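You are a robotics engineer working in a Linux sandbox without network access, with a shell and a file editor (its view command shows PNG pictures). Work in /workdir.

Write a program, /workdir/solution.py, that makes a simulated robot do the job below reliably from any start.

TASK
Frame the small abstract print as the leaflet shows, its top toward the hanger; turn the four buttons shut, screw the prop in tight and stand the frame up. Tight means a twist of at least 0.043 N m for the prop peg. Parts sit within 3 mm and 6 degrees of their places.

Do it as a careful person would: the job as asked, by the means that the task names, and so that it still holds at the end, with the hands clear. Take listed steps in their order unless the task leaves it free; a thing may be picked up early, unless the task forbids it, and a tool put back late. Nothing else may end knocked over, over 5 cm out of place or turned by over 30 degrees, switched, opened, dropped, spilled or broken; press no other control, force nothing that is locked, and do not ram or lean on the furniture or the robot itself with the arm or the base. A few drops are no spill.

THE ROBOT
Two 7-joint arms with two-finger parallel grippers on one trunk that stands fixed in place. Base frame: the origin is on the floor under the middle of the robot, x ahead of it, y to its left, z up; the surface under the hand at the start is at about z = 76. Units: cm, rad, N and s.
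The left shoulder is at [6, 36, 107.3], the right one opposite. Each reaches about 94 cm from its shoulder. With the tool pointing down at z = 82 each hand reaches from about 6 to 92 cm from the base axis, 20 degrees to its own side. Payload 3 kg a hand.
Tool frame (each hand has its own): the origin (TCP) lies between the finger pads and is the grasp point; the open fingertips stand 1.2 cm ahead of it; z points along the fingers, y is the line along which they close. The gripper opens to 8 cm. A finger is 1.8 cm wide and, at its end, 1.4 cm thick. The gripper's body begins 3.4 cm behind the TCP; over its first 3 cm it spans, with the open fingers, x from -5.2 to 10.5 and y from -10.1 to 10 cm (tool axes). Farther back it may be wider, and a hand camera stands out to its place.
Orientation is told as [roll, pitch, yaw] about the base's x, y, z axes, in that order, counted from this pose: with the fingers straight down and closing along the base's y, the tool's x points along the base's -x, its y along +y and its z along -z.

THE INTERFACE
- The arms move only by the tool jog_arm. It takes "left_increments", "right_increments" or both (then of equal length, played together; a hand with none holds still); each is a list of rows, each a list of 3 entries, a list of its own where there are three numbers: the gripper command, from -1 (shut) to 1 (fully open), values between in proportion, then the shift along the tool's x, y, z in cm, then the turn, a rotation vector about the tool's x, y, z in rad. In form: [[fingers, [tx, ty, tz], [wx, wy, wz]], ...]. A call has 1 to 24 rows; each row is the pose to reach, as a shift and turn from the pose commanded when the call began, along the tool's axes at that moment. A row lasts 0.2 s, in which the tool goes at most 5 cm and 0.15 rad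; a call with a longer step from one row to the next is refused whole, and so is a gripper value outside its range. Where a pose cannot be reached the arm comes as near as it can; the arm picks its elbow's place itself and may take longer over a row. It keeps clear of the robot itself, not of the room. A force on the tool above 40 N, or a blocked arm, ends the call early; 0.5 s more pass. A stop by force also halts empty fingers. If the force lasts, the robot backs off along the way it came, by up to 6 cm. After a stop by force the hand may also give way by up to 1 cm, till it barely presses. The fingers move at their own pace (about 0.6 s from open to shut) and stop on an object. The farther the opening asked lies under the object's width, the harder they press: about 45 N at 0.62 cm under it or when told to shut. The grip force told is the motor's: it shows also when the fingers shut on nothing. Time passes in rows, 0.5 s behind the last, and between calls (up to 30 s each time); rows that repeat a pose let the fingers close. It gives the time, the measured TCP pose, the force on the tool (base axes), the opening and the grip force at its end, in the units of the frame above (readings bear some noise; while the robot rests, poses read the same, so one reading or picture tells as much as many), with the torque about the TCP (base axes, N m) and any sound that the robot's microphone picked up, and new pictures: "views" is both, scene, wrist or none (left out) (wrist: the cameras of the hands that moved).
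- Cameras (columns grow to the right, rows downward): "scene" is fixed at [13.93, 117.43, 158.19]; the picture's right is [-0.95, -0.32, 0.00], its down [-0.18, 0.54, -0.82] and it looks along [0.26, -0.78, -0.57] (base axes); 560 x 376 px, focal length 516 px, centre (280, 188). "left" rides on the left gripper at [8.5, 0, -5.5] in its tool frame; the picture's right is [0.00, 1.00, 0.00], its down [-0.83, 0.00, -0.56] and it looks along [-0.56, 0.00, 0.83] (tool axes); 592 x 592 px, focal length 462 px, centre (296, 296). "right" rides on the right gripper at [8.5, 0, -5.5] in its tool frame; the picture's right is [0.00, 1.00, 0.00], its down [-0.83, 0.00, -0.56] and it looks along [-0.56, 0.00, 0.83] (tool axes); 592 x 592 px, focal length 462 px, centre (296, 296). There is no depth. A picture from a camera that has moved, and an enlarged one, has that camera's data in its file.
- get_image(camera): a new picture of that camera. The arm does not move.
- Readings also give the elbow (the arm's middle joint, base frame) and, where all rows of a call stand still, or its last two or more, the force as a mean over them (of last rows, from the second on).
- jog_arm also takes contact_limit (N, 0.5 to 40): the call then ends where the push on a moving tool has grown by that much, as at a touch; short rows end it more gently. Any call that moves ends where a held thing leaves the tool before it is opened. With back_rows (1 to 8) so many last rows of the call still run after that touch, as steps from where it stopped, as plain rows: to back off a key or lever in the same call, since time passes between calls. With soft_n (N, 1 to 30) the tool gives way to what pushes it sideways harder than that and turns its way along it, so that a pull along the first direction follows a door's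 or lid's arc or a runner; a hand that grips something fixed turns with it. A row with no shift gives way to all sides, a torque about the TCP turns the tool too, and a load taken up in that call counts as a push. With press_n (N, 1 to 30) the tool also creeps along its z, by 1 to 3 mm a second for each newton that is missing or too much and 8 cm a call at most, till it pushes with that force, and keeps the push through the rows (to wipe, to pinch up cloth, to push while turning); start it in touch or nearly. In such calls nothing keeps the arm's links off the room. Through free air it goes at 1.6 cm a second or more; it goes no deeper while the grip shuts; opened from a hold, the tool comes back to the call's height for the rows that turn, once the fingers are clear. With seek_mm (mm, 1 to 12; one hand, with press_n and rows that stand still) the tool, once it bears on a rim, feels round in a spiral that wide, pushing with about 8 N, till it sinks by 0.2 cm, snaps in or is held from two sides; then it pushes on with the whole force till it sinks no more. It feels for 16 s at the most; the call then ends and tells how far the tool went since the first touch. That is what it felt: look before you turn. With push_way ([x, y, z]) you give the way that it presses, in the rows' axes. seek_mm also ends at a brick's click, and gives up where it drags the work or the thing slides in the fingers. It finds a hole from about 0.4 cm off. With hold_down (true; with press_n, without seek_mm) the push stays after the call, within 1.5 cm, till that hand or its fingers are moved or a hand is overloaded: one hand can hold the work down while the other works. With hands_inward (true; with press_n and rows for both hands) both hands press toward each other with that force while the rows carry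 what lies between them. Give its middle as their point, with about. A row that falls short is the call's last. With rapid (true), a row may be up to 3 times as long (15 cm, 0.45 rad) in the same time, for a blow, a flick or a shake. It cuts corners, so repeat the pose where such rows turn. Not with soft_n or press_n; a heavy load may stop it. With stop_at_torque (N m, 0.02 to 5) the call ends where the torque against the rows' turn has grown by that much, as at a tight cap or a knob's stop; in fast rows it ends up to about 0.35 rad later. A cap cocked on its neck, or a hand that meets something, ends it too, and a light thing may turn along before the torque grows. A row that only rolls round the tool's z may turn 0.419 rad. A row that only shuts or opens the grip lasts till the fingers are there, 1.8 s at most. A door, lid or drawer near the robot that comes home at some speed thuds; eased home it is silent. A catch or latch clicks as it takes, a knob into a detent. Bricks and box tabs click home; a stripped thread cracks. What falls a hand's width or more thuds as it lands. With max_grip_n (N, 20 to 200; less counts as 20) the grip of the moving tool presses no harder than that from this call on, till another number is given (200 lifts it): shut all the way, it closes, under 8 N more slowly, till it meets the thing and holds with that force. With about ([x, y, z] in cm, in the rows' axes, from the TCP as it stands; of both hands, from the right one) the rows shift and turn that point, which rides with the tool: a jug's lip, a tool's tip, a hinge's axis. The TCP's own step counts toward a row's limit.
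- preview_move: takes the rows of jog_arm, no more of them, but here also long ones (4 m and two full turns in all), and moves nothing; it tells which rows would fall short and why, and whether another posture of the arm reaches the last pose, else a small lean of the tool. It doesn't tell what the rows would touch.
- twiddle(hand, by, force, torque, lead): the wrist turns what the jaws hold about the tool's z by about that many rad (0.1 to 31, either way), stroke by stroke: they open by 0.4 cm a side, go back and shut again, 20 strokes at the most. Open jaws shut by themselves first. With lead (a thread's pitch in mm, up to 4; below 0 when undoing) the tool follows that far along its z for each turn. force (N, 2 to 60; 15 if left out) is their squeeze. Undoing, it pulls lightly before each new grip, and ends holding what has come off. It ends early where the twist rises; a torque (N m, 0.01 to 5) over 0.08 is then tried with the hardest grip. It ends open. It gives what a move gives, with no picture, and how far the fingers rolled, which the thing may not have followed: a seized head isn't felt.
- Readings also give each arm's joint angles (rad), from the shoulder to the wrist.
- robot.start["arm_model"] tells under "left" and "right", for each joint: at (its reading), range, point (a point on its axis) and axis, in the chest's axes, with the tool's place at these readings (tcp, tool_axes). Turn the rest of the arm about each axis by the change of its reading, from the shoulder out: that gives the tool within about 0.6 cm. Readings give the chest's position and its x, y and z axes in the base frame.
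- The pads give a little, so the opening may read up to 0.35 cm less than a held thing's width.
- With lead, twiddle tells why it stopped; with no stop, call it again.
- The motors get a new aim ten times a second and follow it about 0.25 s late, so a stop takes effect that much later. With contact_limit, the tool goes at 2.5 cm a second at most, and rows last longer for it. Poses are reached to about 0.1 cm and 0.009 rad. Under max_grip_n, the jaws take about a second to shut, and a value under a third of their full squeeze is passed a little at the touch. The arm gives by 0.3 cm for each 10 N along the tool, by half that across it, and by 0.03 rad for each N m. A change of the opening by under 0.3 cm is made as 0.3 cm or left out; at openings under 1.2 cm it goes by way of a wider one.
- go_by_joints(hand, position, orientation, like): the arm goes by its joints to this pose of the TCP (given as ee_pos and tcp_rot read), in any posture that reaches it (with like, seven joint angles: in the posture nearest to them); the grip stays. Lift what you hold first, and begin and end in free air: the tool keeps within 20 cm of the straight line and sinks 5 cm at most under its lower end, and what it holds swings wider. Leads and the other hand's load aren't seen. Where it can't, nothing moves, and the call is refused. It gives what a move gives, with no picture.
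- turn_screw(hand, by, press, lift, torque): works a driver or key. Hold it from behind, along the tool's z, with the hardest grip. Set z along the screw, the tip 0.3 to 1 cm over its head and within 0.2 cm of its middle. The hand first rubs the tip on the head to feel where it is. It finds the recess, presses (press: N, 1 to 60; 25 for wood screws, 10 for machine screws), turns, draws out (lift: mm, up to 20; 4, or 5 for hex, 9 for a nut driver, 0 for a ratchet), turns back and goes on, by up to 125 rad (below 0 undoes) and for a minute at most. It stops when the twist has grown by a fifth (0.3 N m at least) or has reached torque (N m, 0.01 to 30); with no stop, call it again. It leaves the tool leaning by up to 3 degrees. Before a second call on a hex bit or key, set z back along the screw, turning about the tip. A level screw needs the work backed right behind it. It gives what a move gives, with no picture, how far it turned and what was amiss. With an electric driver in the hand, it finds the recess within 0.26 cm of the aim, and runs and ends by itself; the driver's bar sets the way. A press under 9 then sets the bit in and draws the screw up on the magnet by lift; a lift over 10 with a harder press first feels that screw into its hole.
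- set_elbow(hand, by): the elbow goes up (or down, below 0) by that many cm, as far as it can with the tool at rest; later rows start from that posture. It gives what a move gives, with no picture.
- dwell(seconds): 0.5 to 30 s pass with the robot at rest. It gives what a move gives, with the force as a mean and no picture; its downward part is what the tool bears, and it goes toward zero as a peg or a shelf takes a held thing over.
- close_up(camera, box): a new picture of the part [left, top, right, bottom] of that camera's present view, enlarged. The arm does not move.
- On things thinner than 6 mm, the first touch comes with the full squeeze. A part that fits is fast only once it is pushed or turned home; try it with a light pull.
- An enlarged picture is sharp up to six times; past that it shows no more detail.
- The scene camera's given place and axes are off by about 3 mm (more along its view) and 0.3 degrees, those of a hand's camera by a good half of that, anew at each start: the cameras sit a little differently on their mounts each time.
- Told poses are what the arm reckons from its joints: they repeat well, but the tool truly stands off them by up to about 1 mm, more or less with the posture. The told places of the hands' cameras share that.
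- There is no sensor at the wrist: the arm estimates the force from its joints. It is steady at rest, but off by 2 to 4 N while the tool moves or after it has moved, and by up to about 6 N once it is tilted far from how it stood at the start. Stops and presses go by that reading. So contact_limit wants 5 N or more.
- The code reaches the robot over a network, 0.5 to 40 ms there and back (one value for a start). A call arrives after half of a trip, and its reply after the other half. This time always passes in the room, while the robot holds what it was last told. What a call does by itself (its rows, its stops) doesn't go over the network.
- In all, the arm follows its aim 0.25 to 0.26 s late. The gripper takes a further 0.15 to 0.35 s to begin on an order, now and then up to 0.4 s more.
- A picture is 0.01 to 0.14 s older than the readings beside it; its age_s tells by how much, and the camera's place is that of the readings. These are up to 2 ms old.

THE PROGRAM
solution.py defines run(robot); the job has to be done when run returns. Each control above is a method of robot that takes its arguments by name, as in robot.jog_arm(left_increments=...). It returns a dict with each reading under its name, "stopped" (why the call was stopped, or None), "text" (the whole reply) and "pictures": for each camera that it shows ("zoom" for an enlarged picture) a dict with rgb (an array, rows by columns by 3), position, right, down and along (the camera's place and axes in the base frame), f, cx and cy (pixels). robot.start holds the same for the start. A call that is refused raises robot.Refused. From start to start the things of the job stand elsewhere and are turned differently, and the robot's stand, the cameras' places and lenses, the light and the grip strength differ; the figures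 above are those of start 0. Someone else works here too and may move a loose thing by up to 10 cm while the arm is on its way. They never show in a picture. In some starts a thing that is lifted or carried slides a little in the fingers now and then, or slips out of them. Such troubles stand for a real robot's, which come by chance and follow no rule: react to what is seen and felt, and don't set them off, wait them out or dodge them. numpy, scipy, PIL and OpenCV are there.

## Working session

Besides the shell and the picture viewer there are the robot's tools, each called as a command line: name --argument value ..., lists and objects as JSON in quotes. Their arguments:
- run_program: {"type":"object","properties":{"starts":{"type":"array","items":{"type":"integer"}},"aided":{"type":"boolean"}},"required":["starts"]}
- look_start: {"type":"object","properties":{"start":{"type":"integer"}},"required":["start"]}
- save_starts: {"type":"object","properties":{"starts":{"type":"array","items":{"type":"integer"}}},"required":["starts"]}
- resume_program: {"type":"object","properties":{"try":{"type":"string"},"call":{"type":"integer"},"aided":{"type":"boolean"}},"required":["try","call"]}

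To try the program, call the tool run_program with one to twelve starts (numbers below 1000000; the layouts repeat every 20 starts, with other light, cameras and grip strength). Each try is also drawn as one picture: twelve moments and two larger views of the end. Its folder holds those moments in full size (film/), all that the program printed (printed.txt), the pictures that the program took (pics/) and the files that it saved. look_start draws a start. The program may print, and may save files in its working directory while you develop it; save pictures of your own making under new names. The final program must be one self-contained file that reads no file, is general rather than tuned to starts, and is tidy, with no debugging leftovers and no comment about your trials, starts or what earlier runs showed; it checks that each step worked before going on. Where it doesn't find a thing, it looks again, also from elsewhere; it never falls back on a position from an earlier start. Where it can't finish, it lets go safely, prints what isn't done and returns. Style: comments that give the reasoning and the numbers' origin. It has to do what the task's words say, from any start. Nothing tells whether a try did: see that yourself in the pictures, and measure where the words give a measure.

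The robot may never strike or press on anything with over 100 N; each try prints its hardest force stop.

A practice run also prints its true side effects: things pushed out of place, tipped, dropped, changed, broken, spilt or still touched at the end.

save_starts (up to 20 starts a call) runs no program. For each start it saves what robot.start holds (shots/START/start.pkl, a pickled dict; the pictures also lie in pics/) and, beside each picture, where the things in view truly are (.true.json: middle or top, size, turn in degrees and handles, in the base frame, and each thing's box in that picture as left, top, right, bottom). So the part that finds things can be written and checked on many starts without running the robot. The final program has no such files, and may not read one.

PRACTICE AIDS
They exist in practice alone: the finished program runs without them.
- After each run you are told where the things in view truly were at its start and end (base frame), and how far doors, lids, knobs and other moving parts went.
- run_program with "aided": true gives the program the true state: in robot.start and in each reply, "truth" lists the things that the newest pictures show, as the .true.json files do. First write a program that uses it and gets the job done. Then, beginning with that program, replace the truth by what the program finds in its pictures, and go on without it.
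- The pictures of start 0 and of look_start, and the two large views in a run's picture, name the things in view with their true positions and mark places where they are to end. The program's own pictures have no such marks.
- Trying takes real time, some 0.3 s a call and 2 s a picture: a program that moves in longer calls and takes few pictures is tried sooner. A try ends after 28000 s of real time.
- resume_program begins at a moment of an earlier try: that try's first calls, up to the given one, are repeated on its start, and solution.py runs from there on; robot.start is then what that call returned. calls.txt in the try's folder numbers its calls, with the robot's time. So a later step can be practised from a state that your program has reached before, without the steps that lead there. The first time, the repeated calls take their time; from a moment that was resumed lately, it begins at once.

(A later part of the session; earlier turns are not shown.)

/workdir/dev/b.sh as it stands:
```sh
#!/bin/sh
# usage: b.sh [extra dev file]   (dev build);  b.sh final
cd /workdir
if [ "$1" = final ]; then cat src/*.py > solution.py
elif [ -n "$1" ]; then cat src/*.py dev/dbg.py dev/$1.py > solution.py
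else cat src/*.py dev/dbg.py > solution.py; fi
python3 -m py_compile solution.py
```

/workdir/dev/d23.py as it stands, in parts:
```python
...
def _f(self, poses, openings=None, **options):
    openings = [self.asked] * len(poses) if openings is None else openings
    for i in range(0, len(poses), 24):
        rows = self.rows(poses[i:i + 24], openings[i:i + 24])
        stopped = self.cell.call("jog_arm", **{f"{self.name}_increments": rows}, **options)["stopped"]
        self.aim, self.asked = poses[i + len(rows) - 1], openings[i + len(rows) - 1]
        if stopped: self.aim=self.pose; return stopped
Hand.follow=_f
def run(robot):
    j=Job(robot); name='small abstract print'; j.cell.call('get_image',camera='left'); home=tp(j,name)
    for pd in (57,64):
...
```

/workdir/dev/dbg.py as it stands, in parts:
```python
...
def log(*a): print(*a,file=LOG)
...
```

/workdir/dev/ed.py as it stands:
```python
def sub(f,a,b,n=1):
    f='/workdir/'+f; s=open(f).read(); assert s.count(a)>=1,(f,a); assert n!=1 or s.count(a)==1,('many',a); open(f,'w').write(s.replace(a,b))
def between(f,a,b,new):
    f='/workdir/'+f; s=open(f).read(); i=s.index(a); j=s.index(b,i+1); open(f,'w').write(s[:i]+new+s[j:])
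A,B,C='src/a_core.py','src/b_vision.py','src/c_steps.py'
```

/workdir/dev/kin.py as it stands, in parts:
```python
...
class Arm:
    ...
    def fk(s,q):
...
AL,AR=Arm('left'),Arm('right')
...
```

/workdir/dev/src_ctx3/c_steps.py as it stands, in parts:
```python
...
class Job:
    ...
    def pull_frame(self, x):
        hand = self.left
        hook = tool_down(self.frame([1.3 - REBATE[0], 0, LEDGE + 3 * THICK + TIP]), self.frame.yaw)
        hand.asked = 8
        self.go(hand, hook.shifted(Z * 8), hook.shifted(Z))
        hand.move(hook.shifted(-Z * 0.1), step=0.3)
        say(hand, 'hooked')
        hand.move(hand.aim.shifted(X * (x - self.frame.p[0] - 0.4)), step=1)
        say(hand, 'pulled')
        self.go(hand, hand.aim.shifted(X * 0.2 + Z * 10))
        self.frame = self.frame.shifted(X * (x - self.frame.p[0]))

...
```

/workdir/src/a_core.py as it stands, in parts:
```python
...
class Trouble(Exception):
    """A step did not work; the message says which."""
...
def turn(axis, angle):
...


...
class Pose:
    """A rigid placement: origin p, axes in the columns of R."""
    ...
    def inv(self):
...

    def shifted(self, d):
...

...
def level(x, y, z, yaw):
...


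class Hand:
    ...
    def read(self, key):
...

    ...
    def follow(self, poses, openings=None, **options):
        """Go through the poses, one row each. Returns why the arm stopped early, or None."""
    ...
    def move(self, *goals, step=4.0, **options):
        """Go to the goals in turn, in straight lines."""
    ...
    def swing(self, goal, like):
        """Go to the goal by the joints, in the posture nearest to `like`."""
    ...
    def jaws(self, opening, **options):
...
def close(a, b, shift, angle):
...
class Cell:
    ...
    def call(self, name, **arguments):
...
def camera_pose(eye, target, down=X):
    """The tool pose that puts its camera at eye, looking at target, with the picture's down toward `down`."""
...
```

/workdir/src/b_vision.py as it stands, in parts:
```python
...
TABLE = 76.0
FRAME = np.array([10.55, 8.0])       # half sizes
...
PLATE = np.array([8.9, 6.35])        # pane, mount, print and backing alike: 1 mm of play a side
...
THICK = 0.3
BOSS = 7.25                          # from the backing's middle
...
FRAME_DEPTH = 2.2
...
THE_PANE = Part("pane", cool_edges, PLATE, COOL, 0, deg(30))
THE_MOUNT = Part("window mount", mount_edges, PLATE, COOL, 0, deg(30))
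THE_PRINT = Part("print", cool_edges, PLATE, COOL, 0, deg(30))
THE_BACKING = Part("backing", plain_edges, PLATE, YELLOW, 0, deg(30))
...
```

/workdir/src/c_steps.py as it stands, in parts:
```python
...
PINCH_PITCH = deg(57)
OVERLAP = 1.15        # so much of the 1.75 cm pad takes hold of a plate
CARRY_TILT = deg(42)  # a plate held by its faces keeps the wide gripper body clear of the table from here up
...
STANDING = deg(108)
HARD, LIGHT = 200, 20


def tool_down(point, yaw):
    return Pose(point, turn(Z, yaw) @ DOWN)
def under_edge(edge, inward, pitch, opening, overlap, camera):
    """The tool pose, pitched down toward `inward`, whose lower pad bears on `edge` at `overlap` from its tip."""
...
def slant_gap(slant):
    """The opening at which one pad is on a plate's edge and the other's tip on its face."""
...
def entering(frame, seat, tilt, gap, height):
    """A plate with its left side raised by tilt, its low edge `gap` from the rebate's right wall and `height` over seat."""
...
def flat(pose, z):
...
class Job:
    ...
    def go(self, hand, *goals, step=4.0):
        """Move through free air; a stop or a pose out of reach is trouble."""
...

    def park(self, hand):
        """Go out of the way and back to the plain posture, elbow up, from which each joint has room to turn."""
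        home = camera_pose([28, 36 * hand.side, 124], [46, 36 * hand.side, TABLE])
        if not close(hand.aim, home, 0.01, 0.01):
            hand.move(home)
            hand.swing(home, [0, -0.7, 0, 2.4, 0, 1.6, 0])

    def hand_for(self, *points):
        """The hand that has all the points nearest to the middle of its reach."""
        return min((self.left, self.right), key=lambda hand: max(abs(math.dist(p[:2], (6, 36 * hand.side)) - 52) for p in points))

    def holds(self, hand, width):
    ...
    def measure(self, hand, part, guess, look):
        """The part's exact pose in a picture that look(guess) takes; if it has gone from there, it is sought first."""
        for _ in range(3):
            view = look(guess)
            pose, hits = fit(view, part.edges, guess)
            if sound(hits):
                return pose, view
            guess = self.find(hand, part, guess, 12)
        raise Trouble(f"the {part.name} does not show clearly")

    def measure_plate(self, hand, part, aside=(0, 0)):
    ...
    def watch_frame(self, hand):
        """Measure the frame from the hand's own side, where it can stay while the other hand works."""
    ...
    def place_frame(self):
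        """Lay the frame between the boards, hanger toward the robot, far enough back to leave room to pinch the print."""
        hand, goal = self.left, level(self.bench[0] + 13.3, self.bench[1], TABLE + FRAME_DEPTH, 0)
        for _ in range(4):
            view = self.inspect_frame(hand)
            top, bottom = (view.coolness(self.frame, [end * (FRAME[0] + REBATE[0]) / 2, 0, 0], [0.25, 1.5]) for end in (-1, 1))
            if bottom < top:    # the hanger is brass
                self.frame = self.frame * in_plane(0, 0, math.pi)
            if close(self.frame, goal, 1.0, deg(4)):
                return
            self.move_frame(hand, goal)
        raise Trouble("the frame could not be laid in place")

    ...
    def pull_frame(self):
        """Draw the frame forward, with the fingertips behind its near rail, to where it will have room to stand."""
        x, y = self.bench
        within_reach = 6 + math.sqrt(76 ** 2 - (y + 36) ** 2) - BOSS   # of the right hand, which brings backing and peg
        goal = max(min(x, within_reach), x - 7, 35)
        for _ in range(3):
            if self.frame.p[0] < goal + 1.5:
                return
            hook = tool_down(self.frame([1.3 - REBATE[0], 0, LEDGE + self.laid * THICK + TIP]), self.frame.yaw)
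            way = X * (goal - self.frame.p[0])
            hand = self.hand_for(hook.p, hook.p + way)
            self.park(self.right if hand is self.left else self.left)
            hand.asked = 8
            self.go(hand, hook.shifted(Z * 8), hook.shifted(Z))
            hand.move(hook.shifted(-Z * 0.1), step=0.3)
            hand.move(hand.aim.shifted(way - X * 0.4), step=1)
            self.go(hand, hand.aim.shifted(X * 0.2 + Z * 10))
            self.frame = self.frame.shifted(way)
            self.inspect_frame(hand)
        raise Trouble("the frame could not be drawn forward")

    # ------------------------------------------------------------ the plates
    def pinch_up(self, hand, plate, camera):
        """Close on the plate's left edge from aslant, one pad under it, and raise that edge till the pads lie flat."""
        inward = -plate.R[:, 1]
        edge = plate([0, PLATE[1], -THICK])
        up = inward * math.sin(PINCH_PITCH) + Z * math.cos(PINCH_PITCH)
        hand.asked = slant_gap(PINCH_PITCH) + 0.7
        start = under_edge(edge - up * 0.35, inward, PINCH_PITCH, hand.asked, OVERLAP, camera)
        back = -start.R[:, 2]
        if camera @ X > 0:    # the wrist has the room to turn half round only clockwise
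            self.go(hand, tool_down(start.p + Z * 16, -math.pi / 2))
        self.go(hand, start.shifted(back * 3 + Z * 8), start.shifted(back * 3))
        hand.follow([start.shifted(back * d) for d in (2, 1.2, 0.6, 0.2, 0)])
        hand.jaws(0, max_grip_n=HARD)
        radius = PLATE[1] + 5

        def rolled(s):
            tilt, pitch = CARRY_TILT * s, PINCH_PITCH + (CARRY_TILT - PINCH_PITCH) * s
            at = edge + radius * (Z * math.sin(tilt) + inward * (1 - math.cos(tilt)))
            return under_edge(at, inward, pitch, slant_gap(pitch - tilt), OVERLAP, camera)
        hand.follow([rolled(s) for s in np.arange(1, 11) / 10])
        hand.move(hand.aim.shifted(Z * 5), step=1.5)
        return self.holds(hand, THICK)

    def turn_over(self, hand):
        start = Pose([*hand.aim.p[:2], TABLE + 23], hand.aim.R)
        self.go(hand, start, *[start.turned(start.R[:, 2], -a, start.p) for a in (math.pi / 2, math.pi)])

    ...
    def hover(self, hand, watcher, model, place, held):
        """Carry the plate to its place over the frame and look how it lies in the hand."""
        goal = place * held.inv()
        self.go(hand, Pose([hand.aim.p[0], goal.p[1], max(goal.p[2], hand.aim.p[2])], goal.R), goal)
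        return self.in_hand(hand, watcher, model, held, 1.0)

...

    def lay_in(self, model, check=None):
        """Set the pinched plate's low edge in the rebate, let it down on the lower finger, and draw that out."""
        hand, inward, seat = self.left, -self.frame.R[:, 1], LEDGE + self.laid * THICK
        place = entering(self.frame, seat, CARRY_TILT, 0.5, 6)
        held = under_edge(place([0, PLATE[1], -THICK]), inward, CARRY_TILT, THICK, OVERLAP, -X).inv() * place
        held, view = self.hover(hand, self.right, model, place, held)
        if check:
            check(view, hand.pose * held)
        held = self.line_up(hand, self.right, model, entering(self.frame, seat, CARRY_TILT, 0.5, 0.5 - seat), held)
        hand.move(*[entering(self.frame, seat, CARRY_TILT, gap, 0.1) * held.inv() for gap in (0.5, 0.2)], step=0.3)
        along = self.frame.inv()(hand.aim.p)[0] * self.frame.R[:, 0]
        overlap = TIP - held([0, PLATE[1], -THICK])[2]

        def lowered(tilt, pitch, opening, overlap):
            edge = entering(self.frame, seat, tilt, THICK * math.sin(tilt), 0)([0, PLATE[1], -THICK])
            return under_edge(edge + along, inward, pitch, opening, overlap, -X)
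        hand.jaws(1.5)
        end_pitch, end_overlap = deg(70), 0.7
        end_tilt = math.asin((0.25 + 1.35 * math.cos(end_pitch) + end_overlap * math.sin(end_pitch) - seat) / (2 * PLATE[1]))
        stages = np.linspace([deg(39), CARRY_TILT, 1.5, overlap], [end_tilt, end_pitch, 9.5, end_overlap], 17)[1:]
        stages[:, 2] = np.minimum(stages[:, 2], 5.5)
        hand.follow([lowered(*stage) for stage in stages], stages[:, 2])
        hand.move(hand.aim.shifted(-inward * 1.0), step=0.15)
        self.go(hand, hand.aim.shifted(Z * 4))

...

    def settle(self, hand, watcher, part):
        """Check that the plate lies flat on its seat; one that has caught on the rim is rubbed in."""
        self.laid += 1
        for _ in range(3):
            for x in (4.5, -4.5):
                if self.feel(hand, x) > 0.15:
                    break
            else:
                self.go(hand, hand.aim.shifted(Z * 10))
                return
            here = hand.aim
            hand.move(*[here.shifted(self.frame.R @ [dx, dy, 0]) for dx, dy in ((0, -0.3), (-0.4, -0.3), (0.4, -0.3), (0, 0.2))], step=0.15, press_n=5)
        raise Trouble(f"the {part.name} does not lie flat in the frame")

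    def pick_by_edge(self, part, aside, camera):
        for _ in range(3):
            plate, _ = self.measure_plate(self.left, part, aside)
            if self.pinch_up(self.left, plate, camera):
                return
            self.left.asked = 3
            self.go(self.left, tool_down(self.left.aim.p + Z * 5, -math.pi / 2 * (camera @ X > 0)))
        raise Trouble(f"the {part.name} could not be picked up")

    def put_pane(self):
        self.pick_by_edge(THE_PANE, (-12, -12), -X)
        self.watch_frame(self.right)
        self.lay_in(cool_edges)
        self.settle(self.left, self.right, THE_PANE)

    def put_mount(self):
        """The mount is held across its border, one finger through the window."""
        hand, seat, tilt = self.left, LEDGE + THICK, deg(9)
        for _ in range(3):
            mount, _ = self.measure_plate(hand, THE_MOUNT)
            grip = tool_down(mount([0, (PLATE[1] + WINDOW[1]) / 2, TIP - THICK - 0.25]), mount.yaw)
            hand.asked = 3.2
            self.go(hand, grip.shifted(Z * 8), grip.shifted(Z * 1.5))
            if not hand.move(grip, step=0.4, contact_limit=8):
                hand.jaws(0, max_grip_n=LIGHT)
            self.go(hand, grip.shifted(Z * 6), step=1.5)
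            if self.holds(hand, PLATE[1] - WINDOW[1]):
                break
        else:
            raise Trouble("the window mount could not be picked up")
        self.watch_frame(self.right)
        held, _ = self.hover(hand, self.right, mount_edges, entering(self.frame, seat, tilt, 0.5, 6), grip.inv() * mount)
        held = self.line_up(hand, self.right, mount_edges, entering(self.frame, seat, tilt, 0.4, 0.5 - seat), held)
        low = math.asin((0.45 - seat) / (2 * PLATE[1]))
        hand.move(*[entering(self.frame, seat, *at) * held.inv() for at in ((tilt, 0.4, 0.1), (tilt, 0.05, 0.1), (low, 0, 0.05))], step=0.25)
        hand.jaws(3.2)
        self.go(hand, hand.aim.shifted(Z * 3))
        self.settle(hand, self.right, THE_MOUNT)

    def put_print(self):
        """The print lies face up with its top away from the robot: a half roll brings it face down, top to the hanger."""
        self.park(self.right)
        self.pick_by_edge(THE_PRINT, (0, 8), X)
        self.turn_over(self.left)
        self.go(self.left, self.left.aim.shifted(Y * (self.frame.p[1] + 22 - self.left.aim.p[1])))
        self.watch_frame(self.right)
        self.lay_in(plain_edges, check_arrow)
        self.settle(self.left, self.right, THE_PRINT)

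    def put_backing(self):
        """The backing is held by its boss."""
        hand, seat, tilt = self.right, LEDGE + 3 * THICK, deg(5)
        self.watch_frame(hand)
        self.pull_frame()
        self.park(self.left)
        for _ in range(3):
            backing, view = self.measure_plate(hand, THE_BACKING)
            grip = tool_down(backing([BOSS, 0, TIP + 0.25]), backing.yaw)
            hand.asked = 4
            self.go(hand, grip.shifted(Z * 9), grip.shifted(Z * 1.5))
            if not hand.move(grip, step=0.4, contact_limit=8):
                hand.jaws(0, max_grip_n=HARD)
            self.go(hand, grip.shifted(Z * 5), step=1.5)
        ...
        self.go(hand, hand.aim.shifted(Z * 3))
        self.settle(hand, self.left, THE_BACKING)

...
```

```bash
cd /workdir; grep -vE ' pic |fit |  T ' runs/028_start17/log.txt | cut -c1-190 | sed -n '1,80p' | sed 's/ F \[[^]]*\]//'; cat runs/028_start9/printed.txt | cut -c1-260; python3 -c "
exec(open('dev/kin.py').read())
print(AL.rg, AL.pt.round(1), AL.tcp)
for q4 in (2.4,2.6,2.8,2.9,3.03):
    p,R,P,A=AL.fk(np.array([0,0,0,q4,0,1,0])); print(q4,np.linalg.norm(P[5]-P[1]),np.linalg.norm(P[6]-p),np.linalg.norm(P[5]-p))
"
```

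```text
1 r jog park<survey [ 35.   -36.   116.66] w 8.0 q [-0.0, -0.7, 0.0, 2.4, 0.0, 1.6, -0.0] 
2 r go_ park<survey [ 34.98 -36.04 116.66] w 8.0 q [-0.0, -0.7, 0.0, 2.4, 0.0, 1.6, -0.0] 
3 l jog park<survey [ 34.91  36.   116.59] w 8.0 q [0.1, -0.7, -0.1, 2.4, -0.0, 1.6, 0.0] 
4 l go_ park<survey [ 34.95  35.96 116.61] w 8.0 q [0.0, -0.7, -0.0, 2.4, -0.0, 1.6, 0.0] 
5 l jog find<survey [ 39.09   9.98 120.8 ] w 8.0 q [0.2, -0.4, 0.4, 2.0, 0.2, 1.6, 0.5] 
7 l jog find<survey [ 32.31  10.06 120.08] w 8.0 q [0.2, -0.5, 0.4, 2.1, 0.3, 1.7, 0.5] 
9 l jog park<survey [ 34.95  36.08 116.67] w 8.0 q [0.0, -0.7, -0.0, 2.4, -0.0, 1.6, 0.0] 
10 l go_ park<survey [ 34.96  35.97 116.68] w 8.0 q [-0.0, -0.7, 0.0, 2.4, 0.0, 1.6, -0.0] 
11 r jog find<survey [ 29.74 -19.29 118.58] w 8.0 q [0.1, -0.5, 0.2, 2.2, 0.3, 2.0, 0.3] 
13 r jog park<survey [ 34.95 -36.04 116.65] w 8.0 q [0.0, -0.7, -0.0, 2.4, 0.0, 1.6, 0.0] 
14 r go_ park<survey [ 34.95 -36.03 116.65] w 8.0 q [0.0, -0.7, -0.0, 2.4, 0.0, 1.6, 0.0] 
15 l jog find<survey [ 30.95  20.71 119.13] w 8.0 q [0.1, -0.6, 0.2, 2.3, 0.3, 1.9, 0.3] 
17 l jog park<survey [ 34.99  36.06 116.66] w 8.0 q [0.0, -0.7, -0.0, 2.4, -0.0, 1.6, 0.0] 
18 l go_ park<survey [ 34.94  36.01 116.67] w 8.0 q [0.0, -0.7, 0.0, 2.4, -0.0, 1.6, 0.0] 
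19 r jog find<calibrate [ 31.01   1.63 119.23] w 8.0 q [0.2, -0.2, 0.5, 1.9, 0.4, 1.7, 0.7] 
21 r jog look_down<calibrate [ 34.25   1.37 103.94] w 8.0 q [0.2, 0.0, 0.5, 2.1, 0.4, 1.4, 0.7] 
23 r jog calibrate<survey [ 30.18  10.28 102.94] w 8.0 q [-0.4, -0.4, 1.4, 2.2, 0.6, 1.0, 2.1] 
25 r jog calibrate<survey [ 22.78   1.47 102.94] w 8.0 q [0.2, -0.5, 0.9, 2.5, 0.5, 1.1, 0.7] 
27 r jog calibrate<survey [ 30.2   -7.45 102.93] w 8.0 q [0.4, -0.5, 0.5, 2.6, 0.2, 1.1, -0.7] 
29 r jog park<calibrate [ 35.   -36.08 116.69] w 8.0 q [-0.2, -0.7, 0.1, 2.4, 0.1, 1.6, -0.1] 
30 r go_ park<calibrate [ 34.98 -36.   116.68] w 8.0 q [-0.0, -0.7, 0.0, 2.4, 0.0, 1.6, -0.0] 
31 l jog find<calibrate [ 31.02   1.49 119.16] w 8.0 q [0.2, -0.2, 0.5, 2.0, 0.4, 1.8, 0.7] 
33 l jog look_down<calibrate [ 34.47   1.67 103.96] w 8.0 q [0.2, -0.0, 0.5, 2.2, 0.4, 1.4, 0.6] 
35 l jog calibrate<survey [ 30.48  -7.21 102.86] w 8.0 q [-0.2, -0.4, 1.2, 2.3, 0.5, 0.9, 2.1] 
37 l jog calibrate<survey [ 22.9    1.73 102.96] w 8.0 q [0.3, -0.6, 0.7, 2.6, 0.5, 1.1, 0.7] 
39 l jog calibrate<survey [ 30.4   10.59 102.96] w 8.0 q [0.5, -0.5, 0.4, 2.7, 0.1, 1.1, -0.7] 
41 l jog park<calibrate [ 34.98  36.03 116.66] w 8.0 q [-0.1, -0.7, 0.1, 2.4, 0.0, 1.7, -0.1] 
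42 l go_ park<calibrate [ 34.98  36.08 116.63] w 8.0 q [0.0, -0.7, -0.0, 2.4, 0.0, 1.6, -0.0] 
43 l jog look_down<measure [ 34.43   1.41 103.87] w 8.0 q [0.3, -0.0, 0.5, 2.2, 0.4, 1.4, 0.6] 
45 l jog move_frame<place_frame [22.18  1.17 80.29] w 3.01 q [-0.6, -0.6, 2.0, 2.6, 1.3, 0.6, 1.9] 
46 l jog move_frame<place_frame [22.29  1.1  78.36] w 3.01 q [-0.7, -0.7, 2.1, 2.6, 1.3, 0.6, 1.8] 
47 l jog move_frame<place_frame [22.25  1.12 78.35] w 1.52 q [-0.7, -0.7, 2.1, 2.6, 1.3, 0.6, 1.8] 
48 l jog move_frame<place_frame [22.27  1.11 82.83] w 1.52 q [-0.5, -0.6, 1.8, 2.7, 1.1, 0.7, 2.0] 
49 l jog move_frame<place_frame [49.23  8.24 82.88] w 1.52 q [-1.7, -0.5, 2.3, 2.3, 0.7, 0.6, -0.7] 
50 l jog move_frame<place_frame [54.82  1.64 82.87] w 1.52 q [-1.9, -0.6, 2.5, 2.0, 0.6, 0.7, -1.3] 
51 l jog move_frame<place_frame [54.83  1.67 78.35] w 1.52 q [-1.9, -0.7, 2.5, 2.0, 0.7, 0.6, -1.4] 
52 l jog move_frame<place_frame [54.83  1.68 78.35] w 3.01 q [-1.9, -0.7, 2.5, 2.0, 0.7, 0.6, -1.4] 
53 l jog move_frame<place_frame [54.8   1.65 88.37] w 3.01 q [-1.8, -0.5, 2.4, 2.0, 0.5, 0.8, -1.3] 
54 l jog look_down<measure [ 47.48   1.64 103.92] w 3.01 q [-1.7, -0.5, 2.1, 1.7, 0.6, 1.7, 0.3] 
56 l jog look_down<measure [ 32.58  26.24 104.57] w 3.01 q [-1.7, 0.7, 2.2, 2.5, -0.4, 1.7, 0.9] 
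58 l jog pinch_up<pick_by_edge [30.79 42.22 81.79] w 3.01 q [-2.3, 0.7, 1.3, 3.0, -0.6, 0.6, -0.3] 
59 l jog pinch_up<pick_by_edge [30.78 40.49 79.31] w 3.01 q [-2.1, 0.6, 1.2, 3.0, -0.5, 0.4, -0.3] 
60 l jog pinch_up<pick_by_edge [30.8  40.55 79.41] w 2.01 q [-2.1, 0.7, 1.2, 3.0, -0.5, 0.5, -0.3] 
61 l jog pinch_up<pick_by_edge [30.78 38.54 86.33] w 0.25 q [-2.4, 0.9, 1.5, 3.0, -0.4, 0.8, -0.4] 
62 l jog pinch_up<pick_by_edge [30.74 38.48 91.32] w 0.22 q [-2.6, 1.0, 1.7, 3.0, -0.3, 1.0, -0.3] 
63 r jog measure<measure_frame [ 45.12 -14.74 101.17] w 8.0 q [0.0, -0.2, 0.1, 2.6, 1.4, 1.2, 0.8] 
65 l jog hover<lay_in [30.76 34.83 91.4 ] w 0.22 q [-2.5, 1.1, 1.6, 3.0, -0.5, 1.0, -0.0] 
   SHORT ["left hand out of reach, approached as far as the arm can: row 2 (row 2: the arm would meet the robot's body; short by 3.7 cm and 0.0 rad)"]
66 r jog let_go [ 45.1  -14.72 106.04] w 8.0 q [0.0, -0.3, 0.1, 2.6, 1.4, 1.2, 0.9] 
67 r jog park<let_go [ 35.04 -36.12 116.6 ] w 8.0 q [0.0, -0.7, -0.0, 2.4, -0.0, 1.6, 0.0] 
68 r go_ park<let_go [ 35.   -36.02 116.61] w 8.0 q [0.0, -0.7, -0.0, 2.4, -0.0, 1.6, 0.0] 
69 l jog let_go [30.76 34.85 90.35] w 0.22 q [-2.5, 1.1, 1.6, 3.0, -0.5, 0.9, -0.1] 
   SHORT ["left hand out of reach, approached as far as the arm can: row 6 (row 6: the arm would meet the robot's body; short by 0.4 cm and 0.0 rad)"]
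70 l jog let_go [30.76 34.85 90.35] w 1.74 q [-2.5, 1.1, 1.6, 3.0, -0.5, 0.9, -0.1] 
71 l jog let_go [ 30.69  34.82 106.05] w 1.74 q [-2.6, 1.4, 2.1, 2.9, -0.2, 1.3, 0.2] 
72 l jog park<let_go [ 34.98  35.99 116.62] w 1.74 q [-2.3, 0.9, 2.5, 2.4, -0.3, 1.7, 0.5] 
73 l go_ park<let_go [ 27.01  35.5  112.54] w 1.74 q [-1.7, 0.2, 1.9, 2.3, -0.1, 2.5, 0.1] stopped (left hand): the arm was blocked; the commanded pose is now the measured
21 SHORT right [ 72.5  14.7 102.9] [ 68.6  11.8 104.2]  can: row 8 (row 8: the arm is stretched; short by 0.7 cm and 0.052 rad)']
71 SHORT left [83.8  5.8 80. ] [82.2  7.4 81.6] can: row 4 (row 4: the arm is stretched; short by 2.3 cm and 0.122 rad)']
Stopped: the left arm did not get to [83.8  5.8 80. ]: out of reach. Not done: the pane, the window mount, the print, the backing, the buttons, the peg, standing the frame up.
75 SHORT left [ 82.2   7.4 106. ] [82.   7.4 95.6] can: row 8 (row 8: the arm is stretched; short by 1.0 cm and 0.0 rad)']
pinch 
[[-2.86234  2.86234]
 [-1.72788  1.72788]
 [-2.86234  2.86234]
 [ 0.10472  3.03687]
 [-2.86234  2.86234]
 [-0.57596  3.12414]
 [-3.64774  2.07694]] [[  6.   36.  107.3]
 [  6.   36.  107.3]
 [  7.1  36.  138.9]
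 [ 15.3  35.8 138.6]
 [ 51.2  34.9 122.6]
 [ 51.2  34.9 122.6]
 [ 60.   34.7 112. ]] [ 60.02  34.67 101.95]
2.4 41.236461555392566 10.000009999995006 22.497968088186703
2.6 35.240824635074496 10.000009999994992 22.4979680881867
2.8 28.946490338333287 10.000009999995008 22.49796808818671
2.9 25.719064108941822 10.000009999994989 22.497968088186685
3.03 21.48134673497475 10.000009999994994 22.4979680881867
```

View /workdir/runs/028_start17/film.png

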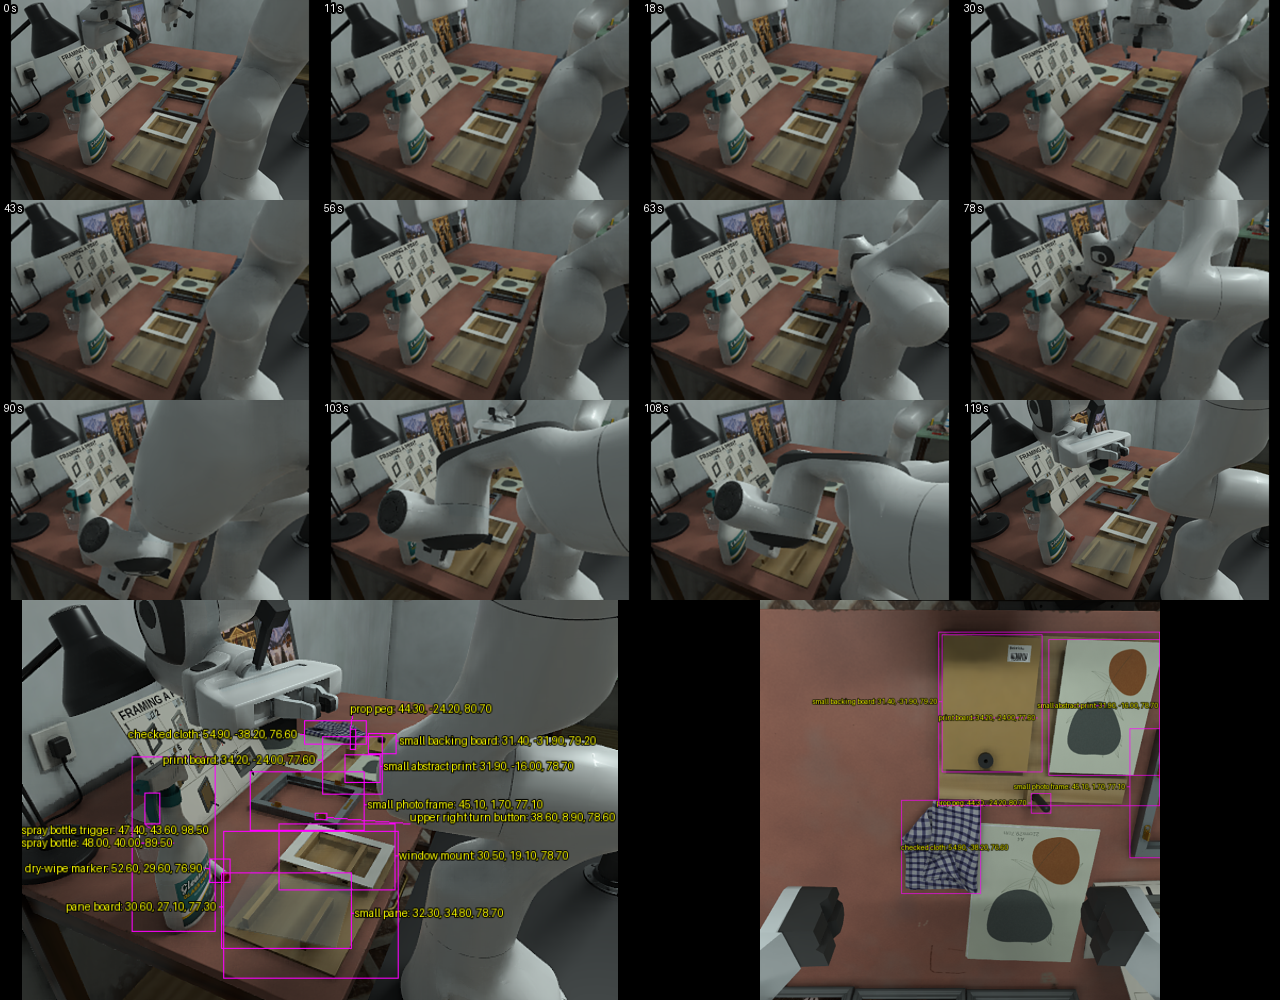

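```bash
cd /workdir; cp -r src dev/src_ctx4; cat > /tmp/e.py <<'E'
exec(open('/workdir/dev/ed.py').read())
sub(A,'''            stopped = self.cell.call("jog_arm", **{f"{self.name}_increments": rows}, **options)["stopped"]
            self.aim, self.asked = poses[i + len(rows) - 1], openings[i + len(rows) - 1]
            if stopped or not close(self.aim, self.pose, 0.6, 0.04):
                self.aim = self.pose
                return stopped or "out of reach"
''','''            reply = self.cell.call("jog_arm", **{f"{self.name}_increments": rows}, **options)
            self.aim, self.asked = poses[i + len(rows) - 1], openings[i + len(rows) - 1]
            if reply["stopped"] or "out of reach" in reply["text"]:
                self.aim = self.pose
                return reply["stopped"] or "out of reach"
''')
between(C,'    def park(self, hand):','    def hand_for(','''    def home(self, hand):
        return camera_pose([28, 36 * hand.side, 124], [46, 36 * hand.side, TABLE])

    def unwind(self, hand):
        """Go back to the plain posture, elbow up, from which each joint has room to turn.

        The hand may swing 20 cm wide on the way, so the left one first leaves the side where the lamp hangs.
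        """
        free = self.home(hand).shifted(-Y * 24 * (hand is self.left))
        hand.move(free)
        hand.swing(free, [-0.5 * (hand is self.left), -0.6, 0, 2.3, 0, 1.6, 0])

    def park(self, hand):
        if not close(hand.aim, self.home(hand), 0.01, 0.01):
            self.unwind(hand)
            hand.move(self.home(hand))

    def farthest(self, hand, y, radius):
        """The x at which a point at y lies that far from the hand's shoulder."""
        return 6 + math.sqrt(radius ** 2 - (y - 36 * hand.side) ** 2)

''')
sub(C,'''        hand, goal = self.left, level(self.bench[0] + 13.3, self.bench[1], TABLE + FRAME_DEPTH, 0)
''','''        hand, corner = self.left, self.places[THE_PRINT.name](BODY_CORNER)
        goal = level(corner[0] + FRAME[0] + BODY_ROOM - 1.2, self.bench[1], TABLE + FRAME_DEPTH, 0)
''')
sub(C,'HARD, LIGHT = 200, 20\n','''HARD, LIGHT = 200, 20
BODY_CORNER = np.array([0, PLATE[1] + 9.5, 0])   # where the gripper's body comes lowest while it pinches a plate
BODY_ROOM = 3.2                                  # it is 2 cm to either side there
''')
sub(C,'''        within_reach = 6 + math.sqrt(76 ** 2 - (y + 36) ** 2) - BOSS   # of the right hand, which brings backing and peg
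''','''        within_reach = self.farthest(self.right, y, 76) - BOSS   # the right hand brings backing and peg
''')
between(C,'    def pinch_up(','    def turn_over(','''    def pinch_up(self, hand, plate, along, camera):
        """Close on the plate's left edge from aslant, one pad under it, and raise that edge till the pads lie flat."""
        inward = -plate.R[:, 1]
        edge = plate([along, PLATE[1], -THICK])
        up = inward * math.sin(PINCH_PITCH) + Z * math.cos(PINCH_PITCH)
        hand.asked = slant_gap(PINCH_PITCH) + 0.7
        # The upper tip lands 1 mm before the lower pad, which alone would shove the plate away.
        start = under_edge(edge - up * 0.45, inward, PINCH_PITCH, hand.asked, OVERLAP, camera)
        back = -start.R[:, 2]
        if camera @ X > 0:    # the wrist has the room to turn half round only clockwise
            self.go(hand, tool_down(start.p + Z * 16, -math.pi / 2))
        self.go(hand, start.shifted(back * 3 + Z * 8), start.shifted(back * 3))
        hand.follow([start.shifted(back * d) for d in (2, 1.2, 0.6, 0.2, 0)])
        hand.jaws(0, max_grip_n=HARD)
        if hand.read("opening") < slant_gap(PINCH_PITCH) / 2:
            return False
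        radius = PLATE[1] + 5    # to the far ends of the rails

        def rolled(s):
            tilt, pitch = CARRY_TILT * s, PINCH_PITCH + (CARRY_TILT - PINCH_PITCH) * s
            at = edge + radius * (Z * math.sin(tilt) + inward * (1 - math.cos(tilt)))
            return under_edge(at, inward, pitch, slant_gap(pitch - tilt), OVERLAP, camera)
        # Slowest at first, where the wedge is steep and the fingers have far to follow.
        hand.follow([rolled(s) for s in np.linspace(0, 1, 37)[1:] ** 1.3])
        hand.move(hand.aim.shifted(Z * 5), step=1.5)
        return self.holds(hand, THICK)

''')
sub(C,'''        start = Pose([*hand.aim.p[:2], TABLE + 23], hand.aim.R)
''','''        start = Pose([*hand.aim.p[:2], TABLE + 23], hand.aim.R)
''')
sub(C,'''        self.go(hand, Pose([hand.aim.p[0], goal.p[1], max(goal.p[2], hand.aim.p[2])], goal.R), goal)
''','''        self.go(hand, Pose([max(hand.aim.p[0], NEAREST), goal.p[1], max(goal.p[2], hand.aim.p[2])], goal.R), goal)
''')
sub(C,'HARD, LIGHT = 200, 20\n','HARD, LIGHT = 200, 20\nNEAREST = 37          # x at which a hand still passes in front of its own shoulder\n')
sub(C,'def lay_in(self, model, check=None):','def lay_in(self, model, along, check=None):')
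sub(C,'place([0, PLATE[1], -THICK]), inward, CARRY_TILT','place([along, PLATE[1], -THICK]), inward, CARRY_TILT')
sub(C,'''        along = self.frame.inv()(hand.aim.p)[0] * self.frame.R[:, 0]
''','''        along = self.frame.inv()(hand.aim.p)[0]
''')
sub(C,'''            edge = entering(self.frame, seat, tilt, THICK * math.sin(tilt), 0)([0, PLATE[1], -THICK])
            return under_edge(edge + along, inward''','''            edge = entering(self.frame, seat, tilt, THICK * math.sin(tilt), 0)([along, PLATE[1], -THICK])
            return under_edge(edge, inward''')
sub(C,'''    def settle(self, hand, watcher, part):''','''    def settle(self, hand, part):''')
sub(C,'''            for x in (4.5, -4.5):
''','''            for x in (min(4.5, self.farthest(hand, self.frame.p[1], 78) - self.frame.p[0]), -4.5):
''')
between(C,'    def pick_by_edge(','    def put_mount(','''    def pick_by_edge(self, part, aside, camera):
        """Pinch the plate at its middle, or as far short of it as keeps the gripper's body off the frame. Returns where."""
        hand = self.left
        for _ in range(3):
            self.unwind(hand)
            plate, _ = self.measure_plate(hand, part, aside)
            x, y, _ = self.frame.inv()(plate(BODY_CORNER))
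            along = np.clip(-FRAME[0] - BODY_ROOM - x, -3, 0) if abs(y) < FRAME[1] + 8 else 0
            if self.pinch_up(hand, plate, along, camera):
                return along
            hand.jaws(3)
            self.go(hand, hand.aim.shifted(-hand.aim.R[:, 2] * 3))
            self.go(hand, tool_down(hand.aim.p + Z * 10, -math.pi / 2 * (camera @ X > 0)))
        raise Trouble(f"the {part.name} could not be picked up")

    def put_pane(self):
        along = self.pick_by_edge(THE_PANE, (-12, -12), -X)
        self.watch_frame(self.right)
        self.lay_in(cool_edges, along)
        self.settle(self.left, THE_PANE)

''')
sub(C,'self.settle(hand, self.right, THE_MOUNT)','self.settle(hand, THE_MOUNT)')
sub(C,'self.settle(hand, self.left, THE_BACKING)','self.settle(hand, THE_BACKING)')
sub(C,'''        self.pick_by_edge(THE_PRINT, (0, 8), X)
        self.turn_over(self.left)
        self.go(self.left, self.left.aim.shifted(Y * (self.frame.p[1] + 22 - self.left.aim.p[1])))
        self.watch_frame(self.right)
        self.lay_in(plain_edges, check_arrow)
        self.settle(self.left, self.right, THE_PRINT)
''','''        hand = self.left
        along = self.pick_by_edge(THE_PRINT, (0, 8), X)
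        self.turn_over(hand)
        self.go(hand, Pose([max(hand.aim.p[0], NEAREST), self.frame.p[1] + 22, hand.aim.p[2]], hand.aim.R))
        self.watch_frame(self.right)
        self.lay_in(plain_edges, -along, check_arrow)
        self.settle(hand, THE_PRINT)
''')
sub(C,'''        for _ in range(3):
            mount, _ = self.measure_plate(hand, THE_MOUNT)''','''        self.unwind(hand)
        for _ in range(3):
            mount, _ = self.measure_plate(hand, THE_MOUNT)''')
E
python3 /tmp/e.py; dev/b.sh; cat > dev/sm.sh <<'E'
#!/bin/sh
# usage: sm.sh run  -> compact log
grep -vE ' pic |fit |sup ' /workdir/runs/$1/log.txt | sed 's/  */ /g' | cut -c1-${2:-150}
E
chmod +x dev/sm.sh
```

```text
(no output)
```

run_program --starts '[17,9,4]' --aided true

```text
start 17: the program ran to its end; ended at 217 s after 137 calls; force stops 0; side effects: none; picture: runs/034_start17/film.png
truly, at the start (base frame, cm): small photo frame middle [31.9, 1.5, 77.1], turned -87.0 degrees; small pane middle [30.7, 35.1, 78.7], turned -91.0 degrees; window mount middle [30.5, 19.1, 78.7], turned -91.0 degrees; small abstract print middle [31.9, -16.0, 78.7], turned -92.0 degrees; small backing board middle [31.4, -31.9, 79.2], turned 88.0 degrees; prop peg middle [44.3, -24.2, 80.7], turned -92.0 degrees; spray bottle trigger middle [47.4, 43.6, 98.5], turned to -0.0 degrees (shut 0.0, open 20.0); spray bottle middle [48.0, 40.0, 89.5], turned -80.0 degrees; checked cloth middle [54.9, -38.2, 76.6], its own corners [[61.4, -42.8, 76.5], [63.1, -45.6, 76.3], [63.6, -45.0, 76.1], [55.2, -37.1, 77.0]], 26% lying open; dry-wipe marker middle [52.6, 29.6, 76.9], turned -108.0 degrees; marker cap middle [57.5, 28.0, 76.9], turned -108.0 degrees; tumbler middle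 [63.0, 31.0, 80.6], turned -90.0 degrees; print board middle [34.2, -24.0, 77.6], turned -92.0 degrees; sand abstract print middle [65.6, -23.3, 76.0], its own corners [[51.4, -11.9, 76.0], [50.2, -32.9, 76.0], [79.8, -34.7, 76.0], [81.1, -13.7, 76.0]], 100% lying open; kitten print middle [65.8, -23.2, 76.1], its own corners [[51.6, -11.9, 76.1], [50.5, -32.9, 76.1], [80.1, -34.4, 76.1], [81.2, -13.5, 76.1]], 100% lying open; rust abstract print middle [66.1, -23.1, 76.1], its own corners [[51.7, -11.9, 76.1], [50.7, -32.9, 76.1], [80.4, -34.2, 76.1], [81.4, -13.2, 76.1]], 100% lying open
truly, at the end (base frame, cm): small photo frame middle [44.7, 1.1, 77.1], turned 90.0 degrees; small pane middle [44.7, 1.0, 77.1], turned -90.0 degrees; window mount middle [44.7, 1.0, 77.4], turned -90.0 degrees; small abstract print middle [31.9, -16.0, 78.7], turned -92.0 degrees; small backing board middle [31.4, -31.9, 79.2], turned 88.0 degrees; prop peg middle [44.3, -24.2, 80.7], turned -92.0 degrees; spray bottle trigger middle [47.4, 43.6, 98.5], turned to -0.0 degrees (shut 0.0, open 20.0); spray bottle middle [48.0, 40.0, 89.5], turned -80.0 degrees; pane board middle [30.6, 27.1, 77.3], turned -91.0 degrees; print board middle [34.2, -24.0, 77.6], turned -92.0 degrees; dry-wipe marker middle [52.6, 29.6, 76.9], turned -108.0 degrees; checked cloth middle [54.9, -38.2, 76.6], its own corners [[61.4, -42.8, 76.5], [63.1, -45.6, 76.3], [63.6, -45.0, 76.1], [55.2, -37.1, 77.0]], 26% lying open
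truly, parts that move: spray bottle trigger turns from 0 (shut) to 20 (open) degrees: -0 at the start, -0 to -0 on the way, -0 at the end; upper left turn button turns from 0 (shut) to 180 (open) degrees: 0 at the start, 0 to 0 on the way, 0 at the end; lower left turn button turns from 0 (shut) to 180 (open) degrees: 0 at the start, 0 to 0 on the way, 0 at the end; upper right turn button turns from 0 (shut) to 180 (open) degrees: 0 at the start, 0 to 0 on the way, 0 at the end; lower right turn button turns from 0 (shut) to 180 (open) degrees: 0 at the start, 0 to 0 on the way, 0 at the end; left table drawer slides from 0 (shut) to 340 (open) mm: 0 at the start, 0 to 0 on the way, 0 at the end
Stopped: the print does not show clearly. Not done: the print, the backing, the buttons, the peg, standing the frame up.
pinch  0.09 0.07  -0.01 0.02

start 9: the program ran to its end; ended at 177 s after 109 calls; force stops 0; side effects: none; picture: runs/034_start9/film.png
truly, at the start (base frame, cm): small photo frame middle [74.2, 5.7, 77.1], turned 87.0 degrees; small pane middle [66.0, 40.4, 78.7], turned -85.0 degrees; window mount middle [67.4, 24.5, 78.7], turned -85.0 degrees; small abstract print middle [66.4, -13.5, 78.7], turned -87.0 degrees; small backing board middle [67.4, -29.4, 79.2], turned 93.0 degrees; prop peg middle [79.6, -20.9, 80.7], turned -87.0 degrees; print board middle [69.4, -21.3, 77.6], turned -87.0 degrees; upper left turn button middle [69.3, -1.3, 78.6], turned to 0.0 degrees (shut 0.0, open 180.0); pane board middle [66.7, 32.4, 77.3], turned -85.0 degrees; upper right turn button middle [68.0, 13.2, 78.6], turned to 0.0 degrees (shut 0.0, open 180.0); right table drawer middle [74.7, -38.3, 67.1], slid to 0.0 (shut 0.0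, open 34.0); checked cloth middle [89.8, -33.2, 76.6], its own corners [[96.4, -37.8, 76.5], [98.1, -40.6, 76.3], [98.6, -40.0, 76.1], [90.2, -32.1, 76.9]], 26% lying open; lower left turn button middle [79.8, -1.8, 78.6], turned to 0.0 degrees (shut 0.0, open 180.0); spray bottle trigger middle [82.4, 48.6, 98.5], turned to -0.0 degrees (shut 0.0, open 20.0)
truly, at the end (base frame, cm): small photo frame middle [77.8, 5.0, 77.1], turned 90.0 degrees; small pane middle [77.8, 5.0, 77.1], turned -90.0 degrees; window mount middle [77.7, 5.1, 77.4], turned -90.0 degrees; small abstract print middle [66.4, -13.5, 78.7], turned -87.0 degrees; small backing board middle [67.4, -29.4, 79.2], turned 93.0 degrees; prop peg middle [79.6, -20.9, 80.7], turned -87.0 degrees
truly, parts that move: upper left turn button turns from 0 (shut) to 180 (open) degrees: 0 at the start, 0 to 0 on the way, 0 at the end; upper right turn button turns from 0 (shut) to 180 (open) degrees: 0 at the start, 0 to 0 on the way, 0 at the end; right table drawer slides from 0 (shut) to 340 (open) mm: 0 at the start, 0 to 0 on the way, 0 at the end; lower left turn button turns from 0 (shut) to 180 (open) degrees: 0 at the start, 0 to 0 on the way, 0 at the end; spray bottle trigger turns from 0 (shut) to 20 (open) degrees: -0 at the start, -0 to -0 on the way, -0 at the end; lower right turn button turns from 0 (shut) to 180 (open) degrees: 0 at the start, 0 to 0 on the way, 0 at the end; left table drawer slides from 0 (shut) to 340 (open) mm: 0 at the start, 0 to 0 on the way, 0 at the end
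26 SHORT right [ 72.6  14.8 102.9] [ 68.6  11.9 104.2]  can: row 8 (row 8: the arm is stretched; short by 0.8 cm and 0.07 rad)']
Stopped: the plate does not show in the hand. Not done: the window mount, the print, the backing, the buttons, the peg, standing the frame up.
104 STOP ['let_go'] stopped in row 12 (left hand): the force on the tool changed by as much as was a
pinch  0.07 0.08

start 4: the program ran to its end; ended at 414 s after 237 calls; force stops 0; side effects: none; picture: runs/034_start4/film.png
truly, at the start (base frame, cm): small photo frame middle [38.6, 1.2, 77.1], turned -89.0 degrees; small pane middle [37.7, 37.0, 78.7], turned -89.0 degrees; window mount middle [37.9, 21.0, 78.7], turned -89.0 degrees; small abstract print middle [37.3, -18.6, 78.8], turned -89.0 degrees; small backing board middle [37.7, -34.5, 79.3], turned 92.0 degrees; prop peg middle [50.1, -26.3, 80.8], turned -88.0 degrees; sand abstract print middle [70.6, -23.3, 76.0], its own corners [[56.4, -11.9, 76.0], [55.2, -32.9, 76.0], [84.8, -34.7, 76.0], [86.1, -13.7, 76.0]], 100% lying open; kitten print middle [70.8, -23.2, 76.1], its own corners [[56.6, -11.9, 76.1], [55.5, -32.9, 76.1], [85.1, -34.4, 76.1], [86.2, -13.5, 76.1]], 100% lying open; rust abstract print middle [71.1, -23.1, 76.1], its own corners [[56.7, -11.9, 76.1], [55.7, -32.9, 76.1], [85.4, -34.2, 76.1], [86.4, -13.2, 76.1]], 100% lying open; checked cloth middle [59.8, -38.2, 76.6], its own corners [[66.4, -42.8, 76.5], [68.1, -45.6, 76.3], [68.6, -45.0, 76.1], [60.2, -37.1, 77.0]], 26% lying open; spray bottle trigger middle [52.4, 43.6, 98.5], turned to -0.0 degrees (shut 0.0, open 20.0); framing leaflet middle [75.0, 6.8, 88.4], turned -90.0 degrees; spray bottle middle [53.0, 40.0, 89.5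], turned -80.0 degrees; upper left turn button middle [43.0, 8.4, 78.6], turned to 0.0 degrees (shut 0.0, open 180.0); marker cap middle [62.5, 28.0, 76.9], turned -108.0 degrees; dry-wipe marker middle [57.6, 29.6, 76.9], turned -108.0 degrees
truly, at the end (base frame, cm): small photo frame middle [37.7, -0.9, 77.1], turned 92.0 degrees; small abstract print middle [37.7, -1.0, 77.7], turned -88.0 degrees; small backing board middle [37.7, -0.9, 78.5], turned 93.0 degrees; prop peg middle [50.1, -26.3, 80.8], turned -89.0 degrees; spray bottle trigger middle [52.4, 43.6, 98.5], turned to -0.0 degrees (shut 0.0, open 20.0); spray bottle middle [53.0, 40.0, 89.5], turned -80.0 degrees; pane board middle [37.8, 29.0, 77.3], turned -89.0 degrees; print board middle [40.0, -26.4, 77.7], turned -88.0 degrees
truly, parts that move: spray bottle trigger turns from 0 (shut) to 20 (open) degrees: -0 at the start, -0 to -0 on the way, -0 at the end; upper left turn button turns from 0 (shut) to 180 (open) degrees: 0 at the start, 0 to 90 on the way, 90 at the end; upper right turn button turns from 0 (shut) to 180 (open) degrees: 0 at the start, 0 to 91.4 on the way, 91.4 at the end; lower left turn button turns from 0 (shut) to 180 (open) degrees: 0 at the start, 0 to 89 on the way, 89 at the end; lower right turn button turns from 0 (shut) to 180 (open) degrees: -0 at the start, -0 to 92.5 on the way, 92.5 at the end; left table drawer slides from 0 (shut) to 340 (open) mm: 0 at the start, 0 to 0 on the way, 0 at the end
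Stopped: the peg could not be picked up. Not done: the peg, standing the frame up.
pinch  0.05 0.04  0.04 0.03 pinch  0.01 0.02  0.02 0.00 b-2 b0 b2 b2
```

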